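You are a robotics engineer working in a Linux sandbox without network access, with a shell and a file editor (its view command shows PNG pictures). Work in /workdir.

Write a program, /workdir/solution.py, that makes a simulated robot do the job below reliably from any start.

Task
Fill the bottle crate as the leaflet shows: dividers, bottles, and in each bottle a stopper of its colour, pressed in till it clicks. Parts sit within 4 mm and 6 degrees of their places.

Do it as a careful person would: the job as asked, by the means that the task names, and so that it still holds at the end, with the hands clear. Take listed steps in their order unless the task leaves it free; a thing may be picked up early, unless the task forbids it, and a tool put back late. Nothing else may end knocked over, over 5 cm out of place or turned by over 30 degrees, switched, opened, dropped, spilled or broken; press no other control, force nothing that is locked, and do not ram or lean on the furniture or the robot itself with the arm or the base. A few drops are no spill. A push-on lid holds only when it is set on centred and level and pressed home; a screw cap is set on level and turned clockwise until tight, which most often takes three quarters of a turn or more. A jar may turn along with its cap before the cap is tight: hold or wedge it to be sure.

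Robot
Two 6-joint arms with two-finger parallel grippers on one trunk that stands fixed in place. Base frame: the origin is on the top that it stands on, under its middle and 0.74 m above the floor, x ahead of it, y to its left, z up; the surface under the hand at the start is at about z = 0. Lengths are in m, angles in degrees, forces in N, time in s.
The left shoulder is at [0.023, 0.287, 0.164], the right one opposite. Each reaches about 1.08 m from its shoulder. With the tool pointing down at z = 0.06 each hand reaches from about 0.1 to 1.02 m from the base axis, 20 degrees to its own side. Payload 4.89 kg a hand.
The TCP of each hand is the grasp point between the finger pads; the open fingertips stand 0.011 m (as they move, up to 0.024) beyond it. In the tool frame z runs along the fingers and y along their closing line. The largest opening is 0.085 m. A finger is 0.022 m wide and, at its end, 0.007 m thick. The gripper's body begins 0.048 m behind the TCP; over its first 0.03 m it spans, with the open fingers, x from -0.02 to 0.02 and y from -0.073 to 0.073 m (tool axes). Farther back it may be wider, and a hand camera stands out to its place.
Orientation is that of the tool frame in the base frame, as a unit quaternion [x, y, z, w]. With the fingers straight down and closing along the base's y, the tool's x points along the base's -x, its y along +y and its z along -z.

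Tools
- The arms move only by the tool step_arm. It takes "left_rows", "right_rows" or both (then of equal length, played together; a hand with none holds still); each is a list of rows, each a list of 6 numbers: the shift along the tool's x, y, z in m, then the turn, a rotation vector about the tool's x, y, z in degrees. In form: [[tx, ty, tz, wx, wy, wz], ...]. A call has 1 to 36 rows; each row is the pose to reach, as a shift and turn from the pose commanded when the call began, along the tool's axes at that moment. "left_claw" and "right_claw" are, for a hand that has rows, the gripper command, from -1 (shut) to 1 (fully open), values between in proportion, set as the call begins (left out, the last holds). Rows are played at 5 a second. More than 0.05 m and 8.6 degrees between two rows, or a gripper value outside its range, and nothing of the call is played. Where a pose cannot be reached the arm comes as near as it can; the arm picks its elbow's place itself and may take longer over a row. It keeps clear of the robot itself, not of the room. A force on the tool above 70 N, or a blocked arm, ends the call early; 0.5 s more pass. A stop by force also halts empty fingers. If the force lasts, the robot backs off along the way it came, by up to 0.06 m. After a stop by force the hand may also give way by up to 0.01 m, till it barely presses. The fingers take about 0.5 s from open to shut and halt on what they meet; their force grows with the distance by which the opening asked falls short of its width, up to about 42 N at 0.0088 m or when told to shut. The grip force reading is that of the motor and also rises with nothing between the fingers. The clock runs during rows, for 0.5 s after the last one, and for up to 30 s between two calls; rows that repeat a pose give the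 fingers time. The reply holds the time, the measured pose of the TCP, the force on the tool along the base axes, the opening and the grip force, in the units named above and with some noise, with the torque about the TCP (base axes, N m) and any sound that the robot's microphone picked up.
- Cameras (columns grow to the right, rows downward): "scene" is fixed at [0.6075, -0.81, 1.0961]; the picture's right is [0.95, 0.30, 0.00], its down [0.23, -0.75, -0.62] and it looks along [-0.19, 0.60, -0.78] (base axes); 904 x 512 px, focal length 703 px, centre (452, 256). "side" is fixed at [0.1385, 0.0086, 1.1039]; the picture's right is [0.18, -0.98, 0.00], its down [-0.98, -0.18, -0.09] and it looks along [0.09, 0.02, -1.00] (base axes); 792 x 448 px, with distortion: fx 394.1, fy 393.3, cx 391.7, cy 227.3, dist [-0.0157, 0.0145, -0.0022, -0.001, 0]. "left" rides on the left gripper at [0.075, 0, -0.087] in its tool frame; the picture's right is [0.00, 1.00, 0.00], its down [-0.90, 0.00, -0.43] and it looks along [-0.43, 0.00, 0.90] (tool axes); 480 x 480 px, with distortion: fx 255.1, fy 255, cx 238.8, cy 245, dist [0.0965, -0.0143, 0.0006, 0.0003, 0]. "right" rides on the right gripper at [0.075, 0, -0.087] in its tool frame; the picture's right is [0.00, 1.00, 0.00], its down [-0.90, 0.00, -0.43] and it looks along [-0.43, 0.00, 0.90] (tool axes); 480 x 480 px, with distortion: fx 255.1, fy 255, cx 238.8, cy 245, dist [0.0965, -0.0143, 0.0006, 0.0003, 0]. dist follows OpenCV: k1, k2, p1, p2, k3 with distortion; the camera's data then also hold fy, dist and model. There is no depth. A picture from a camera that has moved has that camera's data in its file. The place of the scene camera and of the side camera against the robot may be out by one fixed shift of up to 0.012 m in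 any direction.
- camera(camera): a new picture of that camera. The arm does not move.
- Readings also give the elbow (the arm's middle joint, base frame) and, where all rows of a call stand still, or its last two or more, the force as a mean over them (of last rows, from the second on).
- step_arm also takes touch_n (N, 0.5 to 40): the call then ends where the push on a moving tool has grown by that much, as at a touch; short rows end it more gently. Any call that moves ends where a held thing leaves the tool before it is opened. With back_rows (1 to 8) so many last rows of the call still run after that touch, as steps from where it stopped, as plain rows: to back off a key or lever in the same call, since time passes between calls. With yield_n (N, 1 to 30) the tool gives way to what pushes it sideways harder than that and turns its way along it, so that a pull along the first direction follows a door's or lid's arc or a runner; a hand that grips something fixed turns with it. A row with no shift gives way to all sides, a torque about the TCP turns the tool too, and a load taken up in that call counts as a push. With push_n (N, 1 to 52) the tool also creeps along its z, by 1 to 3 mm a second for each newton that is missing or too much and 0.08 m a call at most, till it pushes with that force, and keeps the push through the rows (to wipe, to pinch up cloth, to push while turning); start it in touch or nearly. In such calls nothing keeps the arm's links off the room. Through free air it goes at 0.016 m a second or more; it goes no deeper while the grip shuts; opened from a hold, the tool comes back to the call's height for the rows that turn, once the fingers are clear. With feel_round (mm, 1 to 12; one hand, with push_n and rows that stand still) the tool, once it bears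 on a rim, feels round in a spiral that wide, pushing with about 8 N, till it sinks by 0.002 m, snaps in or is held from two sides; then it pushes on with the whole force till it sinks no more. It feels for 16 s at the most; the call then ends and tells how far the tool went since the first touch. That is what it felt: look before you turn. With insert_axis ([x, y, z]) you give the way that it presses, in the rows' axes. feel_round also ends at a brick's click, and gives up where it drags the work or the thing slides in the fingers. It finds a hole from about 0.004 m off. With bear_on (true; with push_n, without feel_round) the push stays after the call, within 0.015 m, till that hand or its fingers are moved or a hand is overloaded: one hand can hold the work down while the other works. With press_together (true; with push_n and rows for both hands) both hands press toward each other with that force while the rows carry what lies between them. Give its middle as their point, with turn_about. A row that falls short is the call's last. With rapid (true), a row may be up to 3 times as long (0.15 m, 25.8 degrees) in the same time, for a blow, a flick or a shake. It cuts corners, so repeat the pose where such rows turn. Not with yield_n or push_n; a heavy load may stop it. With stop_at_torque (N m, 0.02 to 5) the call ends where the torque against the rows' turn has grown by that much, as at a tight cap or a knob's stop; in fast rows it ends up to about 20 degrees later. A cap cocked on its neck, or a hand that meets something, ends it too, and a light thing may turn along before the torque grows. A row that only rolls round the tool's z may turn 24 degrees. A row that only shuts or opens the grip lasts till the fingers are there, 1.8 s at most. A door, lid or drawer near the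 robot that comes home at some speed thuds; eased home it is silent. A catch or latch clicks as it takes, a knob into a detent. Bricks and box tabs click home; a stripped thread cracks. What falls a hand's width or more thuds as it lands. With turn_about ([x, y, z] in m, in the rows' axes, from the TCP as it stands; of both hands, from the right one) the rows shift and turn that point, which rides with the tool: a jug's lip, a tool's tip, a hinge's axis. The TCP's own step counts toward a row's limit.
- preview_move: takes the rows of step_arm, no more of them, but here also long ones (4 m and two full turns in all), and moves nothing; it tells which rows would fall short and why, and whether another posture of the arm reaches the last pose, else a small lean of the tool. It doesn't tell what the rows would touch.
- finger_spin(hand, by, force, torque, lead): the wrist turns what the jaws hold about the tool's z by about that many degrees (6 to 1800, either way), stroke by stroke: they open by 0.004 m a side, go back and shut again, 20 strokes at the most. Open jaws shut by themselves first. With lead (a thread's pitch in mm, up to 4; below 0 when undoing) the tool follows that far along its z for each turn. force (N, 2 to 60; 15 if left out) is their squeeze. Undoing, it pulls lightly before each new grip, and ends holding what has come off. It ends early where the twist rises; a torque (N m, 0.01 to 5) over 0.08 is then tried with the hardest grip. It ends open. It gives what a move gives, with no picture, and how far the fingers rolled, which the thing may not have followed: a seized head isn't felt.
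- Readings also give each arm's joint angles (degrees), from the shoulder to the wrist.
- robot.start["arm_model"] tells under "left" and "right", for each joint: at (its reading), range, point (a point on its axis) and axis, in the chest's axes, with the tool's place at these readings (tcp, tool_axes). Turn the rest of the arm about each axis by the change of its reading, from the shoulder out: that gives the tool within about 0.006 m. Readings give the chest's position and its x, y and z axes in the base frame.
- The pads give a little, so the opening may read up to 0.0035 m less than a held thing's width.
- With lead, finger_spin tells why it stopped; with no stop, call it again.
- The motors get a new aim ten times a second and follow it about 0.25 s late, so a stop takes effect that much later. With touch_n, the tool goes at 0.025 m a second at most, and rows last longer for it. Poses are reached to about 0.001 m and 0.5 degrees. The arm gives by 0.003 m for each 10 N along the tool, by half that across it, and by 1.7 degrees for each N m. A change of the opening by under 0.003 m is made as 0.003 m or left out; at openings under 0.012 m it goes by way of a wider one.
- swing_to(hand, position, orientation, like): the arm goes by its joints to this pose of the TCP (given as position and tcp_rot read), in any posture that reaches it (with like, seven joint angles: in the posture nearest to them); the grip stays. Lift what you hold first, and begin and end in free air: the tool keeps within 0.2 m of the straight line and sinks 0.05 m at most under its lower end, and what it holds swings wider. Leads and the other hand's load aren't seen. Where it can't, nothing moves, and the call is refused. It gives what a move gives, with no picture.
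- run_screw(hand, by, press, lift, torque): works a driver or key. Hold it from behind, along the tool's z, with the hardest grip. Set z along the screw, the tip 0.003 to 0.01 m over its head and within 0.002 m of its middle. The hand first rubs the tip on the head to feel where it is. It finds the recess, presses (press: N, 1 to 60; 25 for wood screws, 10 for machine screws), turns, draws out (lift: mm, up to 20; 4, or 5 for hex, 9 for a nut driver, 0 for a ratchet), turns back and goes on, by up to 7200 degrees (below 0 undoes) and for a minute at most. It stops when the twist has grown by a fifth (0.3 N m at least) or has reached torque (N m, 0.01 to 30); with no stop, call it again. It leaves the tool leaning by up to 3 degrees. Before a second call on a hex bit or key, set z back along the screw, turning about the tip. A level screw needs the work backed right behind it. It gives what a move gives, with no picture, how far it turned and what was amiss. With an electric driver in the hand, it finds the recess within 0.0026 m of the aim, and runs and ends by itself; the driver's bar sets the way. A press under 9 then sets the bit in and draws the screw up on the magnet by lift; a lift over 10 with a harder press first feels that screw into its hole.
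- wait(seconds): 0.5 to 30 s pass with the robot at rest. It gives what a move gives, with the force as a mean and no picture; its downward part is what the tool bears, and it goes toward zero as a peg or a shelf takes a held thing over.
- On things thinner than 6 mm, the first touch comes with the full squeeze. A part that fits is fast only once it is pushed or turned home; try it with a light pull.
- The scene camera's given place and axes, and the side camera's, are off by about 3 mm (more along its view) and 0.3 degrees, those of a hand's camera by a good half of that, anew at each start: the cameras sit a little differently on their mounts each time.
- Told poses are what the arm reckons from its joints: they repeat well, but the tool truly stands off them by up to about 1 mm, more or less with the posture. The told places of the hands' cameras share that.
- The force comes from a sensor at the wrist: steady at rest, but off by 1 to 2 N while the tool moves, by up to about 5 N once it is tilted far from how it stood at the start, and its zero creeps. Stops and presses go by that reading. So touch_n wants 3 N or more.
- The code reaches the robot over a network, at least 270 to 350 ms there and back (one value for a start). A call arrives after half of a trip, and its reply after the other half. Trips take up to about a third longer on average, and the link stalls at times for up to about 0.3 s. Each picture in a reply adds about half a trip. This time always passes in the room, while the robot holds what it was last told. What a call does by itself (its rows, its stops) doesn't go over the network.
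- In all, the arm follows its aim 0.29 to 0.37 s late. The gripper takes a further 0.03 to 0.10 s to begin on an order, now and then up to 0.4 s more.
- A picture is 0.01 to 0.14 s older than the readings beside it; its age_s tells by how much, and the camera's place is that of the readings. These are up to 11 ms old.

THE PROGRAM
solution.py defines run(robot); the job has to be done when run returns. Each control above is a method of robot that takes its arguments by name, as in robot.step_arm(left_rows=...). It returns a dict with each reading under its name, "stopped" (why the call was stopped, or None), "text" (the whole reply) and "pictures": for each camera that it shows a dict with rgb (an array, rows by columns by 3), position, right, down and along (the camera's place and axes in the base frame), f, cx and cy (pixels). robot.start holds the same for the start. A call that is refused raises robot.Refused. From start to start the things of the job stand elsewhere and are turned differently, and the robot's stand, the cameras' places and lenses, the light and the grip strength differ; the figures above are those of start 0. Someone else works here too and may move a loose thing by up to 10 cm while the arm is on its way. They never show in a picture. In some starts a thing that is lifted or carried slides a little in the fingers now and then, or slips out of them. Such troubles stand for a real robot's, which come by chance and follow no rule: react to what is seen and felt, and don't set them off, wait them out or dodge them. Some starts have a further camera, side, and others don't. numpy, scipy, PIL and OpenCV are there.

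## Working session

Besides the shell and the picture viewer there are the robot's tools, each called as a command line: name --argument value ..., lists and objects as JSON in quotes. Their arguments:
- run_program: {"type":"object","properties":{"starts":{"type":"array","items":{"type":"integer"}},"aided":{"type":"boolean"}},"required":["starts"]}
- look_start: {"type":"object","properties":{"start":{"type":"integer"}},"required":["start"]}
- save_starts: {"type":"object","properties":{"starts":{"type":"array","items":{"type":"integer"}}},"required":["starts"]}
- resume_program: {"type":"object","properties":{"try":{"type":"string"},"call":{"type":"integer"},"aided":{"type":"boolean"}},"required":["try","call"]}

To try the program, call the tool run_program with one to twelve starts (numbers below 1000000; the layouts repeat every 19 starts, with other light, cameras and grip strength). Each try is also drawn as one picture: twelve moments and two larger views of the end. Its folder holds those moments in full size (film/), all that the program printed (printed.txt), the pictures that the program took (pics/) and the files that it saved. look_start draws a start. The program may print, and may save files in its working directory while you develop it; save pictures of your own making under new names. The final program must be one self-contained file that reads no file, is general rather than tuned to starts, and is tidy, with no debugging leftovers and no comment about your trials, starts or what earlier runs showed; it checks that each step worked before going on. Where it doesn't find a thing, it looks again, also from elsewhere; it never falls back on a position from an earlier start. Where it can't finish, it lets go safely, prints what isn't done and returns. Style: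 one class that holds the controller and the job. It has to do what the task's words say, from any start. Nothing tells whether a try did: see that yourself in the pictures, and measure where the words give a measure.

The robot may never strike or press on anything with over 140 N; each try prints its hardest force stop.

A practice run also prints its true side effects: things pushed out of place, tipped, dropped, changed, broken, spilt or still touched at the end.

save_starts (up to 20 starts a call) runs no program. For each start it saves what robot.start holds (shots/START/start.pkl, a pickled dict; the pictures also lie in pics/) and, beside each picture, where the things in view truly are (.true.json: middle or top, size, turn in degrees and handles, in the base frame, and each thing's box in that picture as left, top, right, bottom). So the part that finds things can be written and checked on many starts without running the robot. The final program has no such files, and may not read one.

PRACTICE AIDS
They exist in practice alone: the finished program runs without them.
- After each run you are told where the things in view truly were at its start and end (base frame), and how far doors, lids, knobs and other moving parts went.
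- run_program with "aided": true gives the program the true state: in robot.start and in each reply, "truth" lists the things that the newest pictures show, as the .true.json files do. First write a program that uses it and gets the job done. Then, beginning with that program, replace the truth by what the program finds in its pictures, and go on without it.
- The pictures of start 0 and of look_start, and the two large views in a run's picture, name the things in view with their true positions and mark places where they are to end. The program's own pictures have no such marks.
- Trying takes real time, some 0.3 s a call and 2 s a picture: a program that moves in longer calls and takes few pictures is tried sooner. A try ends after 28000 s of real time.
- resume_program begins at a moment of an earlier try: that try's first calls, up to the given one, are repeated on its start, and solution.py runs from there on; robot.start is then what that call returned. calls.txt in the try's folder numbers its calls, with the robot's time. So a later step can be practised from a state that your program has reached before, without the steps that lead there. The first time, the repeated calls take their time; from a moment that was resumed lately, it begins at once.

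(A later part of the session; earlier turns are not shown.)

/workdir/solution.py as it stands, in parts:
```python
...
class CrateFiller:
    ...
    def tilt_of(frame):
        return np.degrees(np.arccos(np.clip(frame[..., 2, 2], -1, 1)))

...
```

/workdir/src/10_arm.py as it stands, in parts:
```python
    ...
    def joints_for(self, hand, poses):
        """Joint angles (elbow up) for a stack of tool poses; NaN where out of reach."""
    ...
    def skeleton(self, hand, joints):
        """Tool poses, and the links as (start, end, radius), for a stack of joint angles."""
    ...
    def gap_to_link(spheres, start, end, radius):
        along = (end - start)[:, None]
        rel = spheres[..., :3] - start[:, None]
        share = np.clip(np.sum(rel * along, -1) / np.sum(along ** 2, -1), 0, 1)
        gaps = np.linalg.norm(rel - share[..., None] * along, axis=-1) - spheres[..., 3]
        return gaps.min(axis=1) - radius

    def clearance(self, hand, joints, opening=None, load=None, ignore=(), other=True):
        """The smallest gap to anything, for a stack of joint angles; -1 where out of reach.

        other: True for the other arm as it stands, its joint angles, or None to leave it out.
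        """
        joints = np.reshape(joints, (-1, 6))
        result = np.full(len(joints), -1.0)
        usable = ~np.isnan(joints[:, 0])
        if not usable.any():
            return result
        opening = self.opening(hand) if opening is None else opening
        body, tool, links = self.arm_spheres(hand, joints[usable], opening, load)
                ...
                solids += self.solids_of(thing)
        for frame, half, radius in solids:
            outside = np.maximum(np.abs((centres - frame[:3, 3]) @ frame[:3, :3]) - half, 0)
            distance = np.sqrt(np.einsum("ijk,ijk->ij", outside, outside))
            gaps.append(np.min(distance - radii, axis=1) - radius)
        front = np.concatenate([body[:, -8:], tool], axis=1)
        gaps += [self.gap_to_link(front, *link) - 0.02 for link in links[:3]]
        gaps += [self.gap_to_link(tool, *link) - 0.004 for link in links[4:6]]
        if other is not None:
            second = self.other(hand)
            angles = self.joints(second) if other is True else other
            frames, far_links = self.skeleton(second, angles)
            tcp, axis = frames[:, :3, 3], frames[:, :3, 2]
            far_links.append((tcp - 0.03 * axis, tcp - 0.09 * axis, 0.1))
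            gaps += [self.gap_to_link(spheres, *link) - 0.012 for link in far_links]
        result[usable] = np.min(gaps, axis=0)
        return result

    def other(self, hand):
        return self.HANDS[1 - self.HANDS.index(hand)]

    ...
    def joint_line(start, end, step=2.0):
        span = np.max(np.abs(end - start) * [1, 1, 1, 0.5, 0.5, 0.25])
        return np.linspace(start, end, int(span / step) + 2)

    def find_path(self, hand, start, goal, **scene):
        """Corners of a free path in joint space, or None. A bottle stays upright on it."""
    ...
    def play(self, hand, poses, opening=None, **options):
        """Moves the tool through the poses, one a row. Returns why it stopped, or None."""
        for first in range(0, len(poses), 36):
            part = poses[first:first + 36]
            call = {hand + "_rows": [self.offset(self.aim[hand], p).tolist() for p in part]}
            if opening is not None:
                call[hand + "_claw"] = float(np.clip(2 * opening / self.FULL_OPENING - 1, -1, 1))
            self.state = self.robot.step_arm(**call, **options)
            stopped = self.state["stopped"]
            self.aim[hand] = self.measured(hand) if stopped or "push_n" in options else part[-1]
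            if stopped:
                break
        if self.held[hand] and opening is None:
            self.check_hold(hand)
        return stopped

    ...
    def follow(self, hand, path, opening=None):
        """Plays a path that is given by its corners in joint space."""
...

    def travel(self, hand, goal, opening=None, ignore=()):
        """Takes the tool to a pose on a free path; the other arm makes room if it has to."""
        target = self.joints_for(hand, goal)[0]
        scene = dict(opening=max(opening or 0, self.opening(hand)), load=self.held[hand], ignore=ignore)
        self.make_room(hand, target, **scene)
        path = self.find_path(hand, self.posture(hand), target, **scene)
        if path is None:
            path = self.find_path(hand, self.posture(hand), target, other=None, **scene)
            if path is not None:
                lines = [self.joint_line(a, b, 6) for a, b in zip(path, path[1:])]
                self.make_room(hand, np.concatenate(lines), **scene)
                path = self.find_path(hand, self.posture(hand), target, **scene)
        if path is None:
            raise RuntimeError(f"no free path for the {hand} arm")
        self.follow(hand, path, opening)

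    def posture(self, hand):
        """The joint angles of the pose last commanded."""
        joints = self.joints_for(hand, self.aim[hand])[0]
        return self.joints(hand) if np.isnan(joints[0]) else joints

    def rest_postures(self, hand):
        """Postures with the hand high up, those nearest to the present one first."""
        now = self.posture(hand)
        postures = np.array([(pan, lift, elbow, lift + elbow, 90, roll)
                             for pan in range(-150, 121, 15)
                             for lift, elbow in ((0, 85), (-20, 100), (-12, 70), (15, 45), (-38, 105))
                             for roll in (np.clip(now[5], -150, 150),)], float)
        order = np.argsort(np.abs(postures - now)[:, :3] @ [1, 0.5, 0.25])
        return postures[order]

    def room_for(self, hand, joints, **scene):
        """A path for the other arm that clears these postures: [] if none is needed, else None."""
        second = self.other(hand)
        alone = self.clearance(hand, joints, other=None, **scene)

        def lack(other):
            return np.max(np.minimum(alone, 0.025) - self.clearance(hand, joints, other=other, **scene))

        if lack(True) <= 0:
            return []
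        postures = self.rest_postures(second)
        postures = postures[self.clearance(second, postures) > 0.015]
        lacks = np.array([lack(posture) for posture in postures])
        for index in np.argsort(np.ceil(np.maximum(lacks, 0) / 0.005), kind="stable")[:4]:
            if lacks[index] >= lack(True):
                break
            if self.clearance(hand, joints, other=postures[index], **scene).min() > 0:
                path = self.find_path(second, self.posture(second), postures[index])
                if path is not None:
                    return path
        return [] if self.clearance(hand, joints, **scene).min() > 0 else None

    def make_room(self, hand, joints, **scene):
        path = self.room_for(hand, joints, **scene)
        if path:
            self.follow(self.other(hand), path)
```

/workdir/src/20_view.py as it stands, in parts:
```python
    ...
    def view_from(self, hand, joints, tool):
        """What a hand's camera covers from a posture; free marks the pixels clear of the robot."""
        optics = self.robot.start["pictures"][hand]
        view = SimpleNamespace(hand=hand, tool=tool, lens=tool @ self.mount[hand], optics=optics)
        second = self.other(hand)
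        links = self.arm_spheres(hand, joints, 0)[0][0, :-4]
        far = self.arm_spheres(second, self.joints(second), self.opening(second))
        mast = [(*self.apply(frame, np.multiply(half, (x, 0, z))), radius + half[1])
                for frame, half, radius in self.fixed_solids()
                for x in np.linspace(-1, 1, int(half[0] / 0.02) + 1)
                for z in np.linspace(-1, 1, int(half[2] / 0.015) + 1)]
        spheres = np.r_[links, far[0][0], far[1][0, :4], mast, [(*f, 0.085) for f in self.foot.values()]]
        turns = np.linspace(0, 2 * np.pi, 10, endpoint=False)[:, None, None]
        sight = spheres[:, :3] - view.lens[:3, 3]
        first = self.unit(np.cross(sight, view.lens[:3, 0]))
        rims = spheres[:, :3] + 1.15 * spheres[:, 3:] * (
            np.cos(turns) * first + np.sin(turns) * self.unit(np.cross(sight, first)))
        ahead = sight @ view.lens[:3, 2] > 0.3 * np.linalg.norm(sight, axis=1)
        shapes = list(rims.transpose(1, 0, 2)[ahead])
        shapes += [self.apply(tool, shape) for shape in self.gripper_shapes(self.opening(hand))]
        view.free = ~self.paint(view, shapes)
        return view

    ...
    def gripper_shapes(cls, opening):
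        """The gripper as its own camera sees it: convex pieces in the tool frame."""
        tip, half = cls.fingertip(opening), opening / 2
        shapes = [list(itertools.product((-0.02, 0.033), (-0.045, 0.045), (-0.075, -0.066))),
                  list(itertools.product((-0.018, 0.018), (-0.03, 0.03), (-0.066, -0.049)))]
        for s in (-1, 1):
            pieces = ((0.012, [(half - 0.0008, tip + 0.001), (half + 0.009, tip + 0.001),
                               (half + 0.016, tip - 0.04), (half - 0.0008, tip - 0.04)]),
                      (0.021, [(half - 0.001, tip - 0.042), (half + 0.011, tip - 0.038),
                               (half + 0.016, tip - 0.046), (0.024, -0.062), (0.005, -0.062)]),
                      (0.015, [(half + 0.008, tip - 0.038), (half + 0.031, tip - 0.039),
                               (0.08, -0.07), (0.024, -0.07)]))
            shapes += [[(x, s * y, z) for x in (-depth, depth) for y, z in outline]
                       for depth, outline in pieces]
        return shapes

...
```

View /workdir/v/m.png

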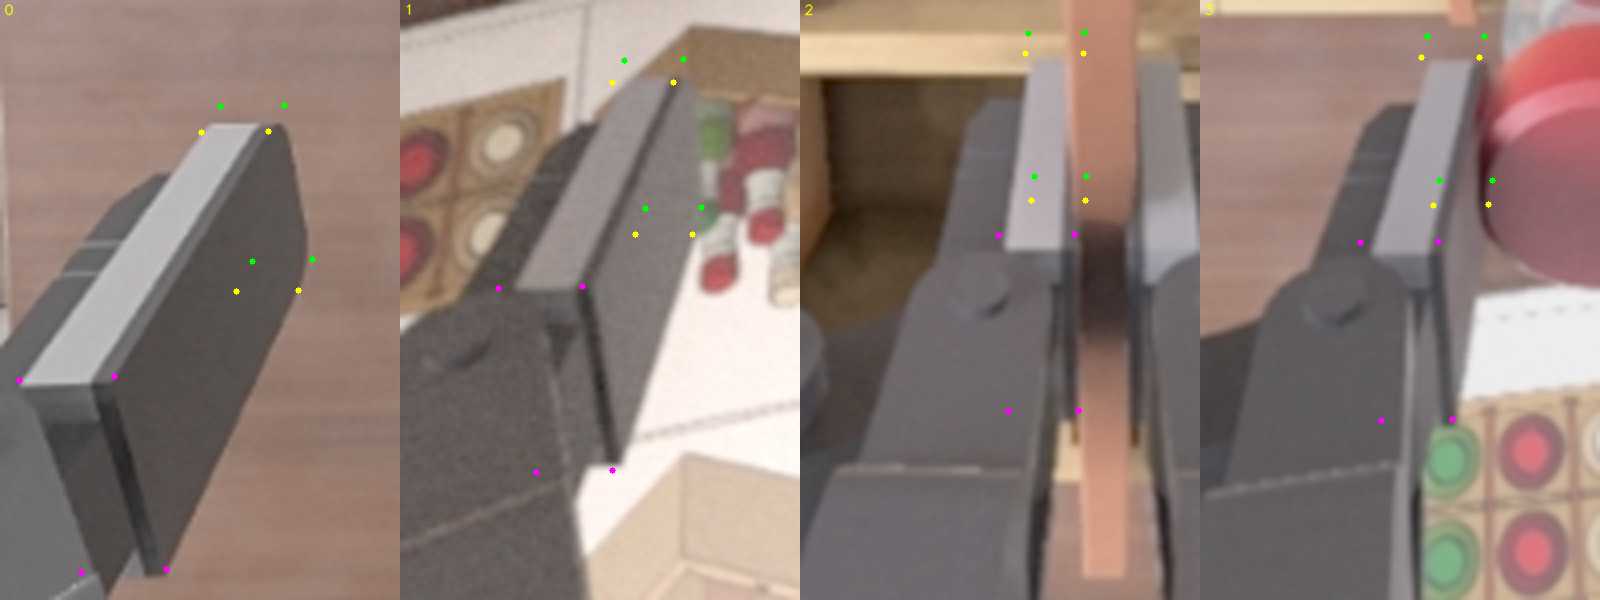

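```bash
cd /workdir && python3 - <<'EOF'
s=open('src/20_view.py').read()
s=s.replace("(-0.02, 0.033), (-0.045, 0.045)","(-0.02, 0.03), (-0.045, 0.045)").replace("(-0.018, 0.018), (-0.03, 0.03), (-0.066, -0.049)","(-0.015, 0.015), (-0.03, 0.03), (-0.066, -0.052)")
s=s.replace("(half - 0.0008, tip + 0.001), (half + 0.009, tip + 0.001)","(half - 0.0008, tip - 0.001), (half + 0.009, tip - 0.001)")
open('src/20_view.py','w').write(s)

s=open('src/10_arm.py').read()
old=s[s.index("        if other is not None:\n            second = self.other(hand)"):s.index("        result[usable] = np.min(gaps, axis=0)")]
new='''        second = self.other(hand)
        frames, far_links = self.skeleton(second, self.joints(second) if other is True or other is None
                                          else other)
        tcp, axis = frames[:, :3, 3], frames[:, :3, 2]
        far_links.append((tcp - 0.03 * axis, tcp - 0.09 * axis, 0.1))
        gaps += [self.gap_to_link(spheres, *link) - 0.012
                 for link in far_links[:1 if other is None else None]]
'''
s=s.replace(old,new)
s=s.replace("other: True for the other arm as it stands, its joint angles, or None to leave it out.","other: True for the other arm as it stands, its joint angles, or None for its foot alone.")
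i=s.index("    def travel(self")
s=s[:i]+'''    def posture(self, hand):
        """The joint angles of the pose last commanded."""
        joints = self.joints_for(hand, self.aim[hand])[0]
        return self.joints(hand) if np.isnan(joints[0]) else joints

    def rest_postures(self, hand):
        """Postures with the hand high up, those nearest to the present one first."""
        now = self.posture(hand)
        postures = np.array([(pan, lift, elbow, lift + elbow, 90, np.clip(now[5], -150, 150))
                             for pan in range(-150, 121, 15)
                             for lift, elbow in ((0, 85), (-20, 100), (-12, 70), (15, 45), (-38, 105))])
        postures = postures[self.clearance(hand, postures, other=None) > 0.015]
        return postures[np.argsort(np.abs(postures - now)[:, :3] @ [1, 0.5, 0.25])]

    def room_for(self, hand, joints, **scene):
        """A path that takes the other arm clear of these postures, or None."""
        second = self.other(hand)
        alone = np.minimum(self.clearance(hand, joints, other=None, **scene), 0.025)

        def gaps(posture):
            return self.clearance(hand, joints, other=posture, **scene)

        now = self.posture(second)
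        lack = np.max(alone - gaps(now))
        if lack > 0:
            postures = self.rest_postures(second)
            postures = postures[self.clearance(second, postures) > 0.015]
            lacks = np.array([np.max(alone - gaps(posture)) for posture in postures])
            for index in np.argsort(np.ceil(np.maximum(lacks, 0) / 0.005), kind="stable")[:4]:
                if lacks[index] < lack and gaps(postures[index]).min() > 0:
                    path = self.find_path(second, now, postures[index])
                    if path is not None:
                        return path
        return [now] if gaps(now).min() > 0 else None

    def rate(self, hand, tracks, **scene):
        """The cost of each track, a row of tool poses: lower with more room, infinite if blocked."""
        count, length = tracks.shape[:2]
        joints = self.joints_for(hand, tracks)
        gaps = self.clearance(hand, joints, other=None, **scene).reshape(count, length).min(axis=1)
        costs = (np.abs(joints[::length] - self.posture(hand)) @ [2, 1, 1, 1, 1, 1.5]) / 1000
        costs += 1.5 * np.clip(1 - gaps / 0.025, 0, 1) ** 2 + (180 - self.tilt_of(tracks[:, -1])) / 60
        for failed_hand, failed in self.failed_poses:
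            alike = np.linalg.norm((tracks[:, 0] - failed)[:, :3] * [1, 1, 1, 10], axis=(1, 2)) < 0.5
            costs += alike * (failed_hand == hand)
        return np.where(gaps > 0.003, costs, np.inf)

    def go_to_best(self, options, opening=None, ignore=()):
        """Takes a hand to the start of the cheapest option's track that has a free path.

        The other arm makes room if it has to. Returns that option, or None.
        """
        options = sorted((o for o in options if np.isfinite(o.cost)), key=lambda o: o.cost)
        failures = dict.fromkeys(self.HANDS, 0)
        for option in options:
            hand = option.hand
            if failures[hand] >= 4:
                continue
            failures[hand] += 1
            start, track = self.posture(hand), self.joints_for(hand, option.track)
            scene = dict(opening=opening, load=self.held[hand])
            alone = self.find_path(hand, start, track[0], other=None, **scene)
            if alone is None:
                continue
            way = [self.joint_line(a, b, 8) for a, b in zip(alone, alone[1:])]
            for needed in (np.concatenate([*way, track]), track):
                room = self.room_for(hand, needed, ignore=ignore, **scene)
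                path = room and self.find_path(hand, start, track[0], other=room[-1], **scene)
                if path:
                    self.follow(self.other(hand), room)
                    self.last_pose = hand, option.track[0]
                    self.follow(hand, path, opening)
                    return option
        return None
'''
s=s.replace('''            stopped = self.state["stopped"]
''','''            stopped = self.state["stopped"]
            self.clicks += "snap" in self.state["text"] or "click" in self.state["text"]
''')
open('src/10_arm.py','w').write(s)
EOF
grep -h -i "heard\|snap\|click" runs/004_start1/printed.txt | head -5; grep -n "push_n\|touch_n" runs/004_start1/solution.py | head -20; grep -h -i "stopped\|touch" runs/004_start1/printed.txt | cut -c1-400 | head -8
```

```text
    > heard: snap
53:        r=mv('ins','right',[0.36,y,0.06],down(0),touch_n=5,step=0.005); print(tr(r,'divider'),tr(r,'crate'))
55:        b.last=r=robot.step_arm(right_rows=[[0]*6]*10,push_n=10,feel_round=3); show('feel',r,'right'); print(tr(r,'divider'),tr(r,'crate'))
71:    r=mv('ins','left',[0.391,0.09,0.14],down(0),touch_n=5,step=0.005); print(tr(r,'red liq'),tr(r,'crate'))
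86:    r=mv('ins','right',[0.391,0.09,0.16],down(0),touch_n=4,step=0.005); print(tr(r,'red sto'),tr(r,'red liq'))
88:        b.last=r=robot.step_arm(right_rows=[[0]*6]*8,push_n=f); show(f'push{f}',r,'right'); print(tr(r,'red sto'),tr(r,'red liq'))
park t 2.0 [0.45, 0.4196, 0.3496] [-0.001, 1.0, -0.001, 0.001] F [0.3, -0.5, 0.2] T [0.07, 0.03, 0.0] w 0.0851 0.0 stopped: None
over t 4.5 [0.523, -0.1126, 0.1494] [0.045, 0.999, -0.001, -0.001] F [0.8, 0.2, 0.4] T [-0.02, 0.11, 0.0] w 0.0293 0.1 stopped: None
down t 6.5 [0.5231, -0.1116, 0.073] [0.044, 0.999, 0.002, 0.0] F [0.6, -0.1, 0.4] T [0.01, 0.09, -0.01] w 0.0293 0.0 stopped: None
shut t 8.2 [0.5234, -0.1117, 0.074] [0.044, 0.999, 0.002, 0.001] F [0.2, 0.1, 1.9] T [-0.03, 0.03, -0.02] w 0.0061 39.7 stopped: None
up t 10.8 [0.5228, -0.1115, 0.1594] [0.043, 0.999, -0.003, -0.002] F [0.2, -0.2, -0.6] T [0.03, 0.04, -0.03] w 0.0061 39.0 stopped: None
go t 13.6 [0.3591, 0.1205, 0.1593] [-0.001, 1.0, 0.001, 0.0] F [0.0, 0.0, -0.3] T [0.0, 0.0, -0.02] w 0.0061 39.6 stopped: None
go t 14.9 [0.3603, 0.1213, 0.14] [-0.001, 1.0, -0.003, 0.004] F [0.3, 0.2, -0.1] T [-0.03, 0.04, 0.0] w 0.0061 39.4 stopped: None
l t 19.0 [0.3597, 0.3003, 0.2006] [0.691, 0.689, -0.153, 0.155] F [-0.5, 0.9, 0.1] T [-0.16, -0.11, 0.07] w 0.0851 0.1 stopped: None
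```

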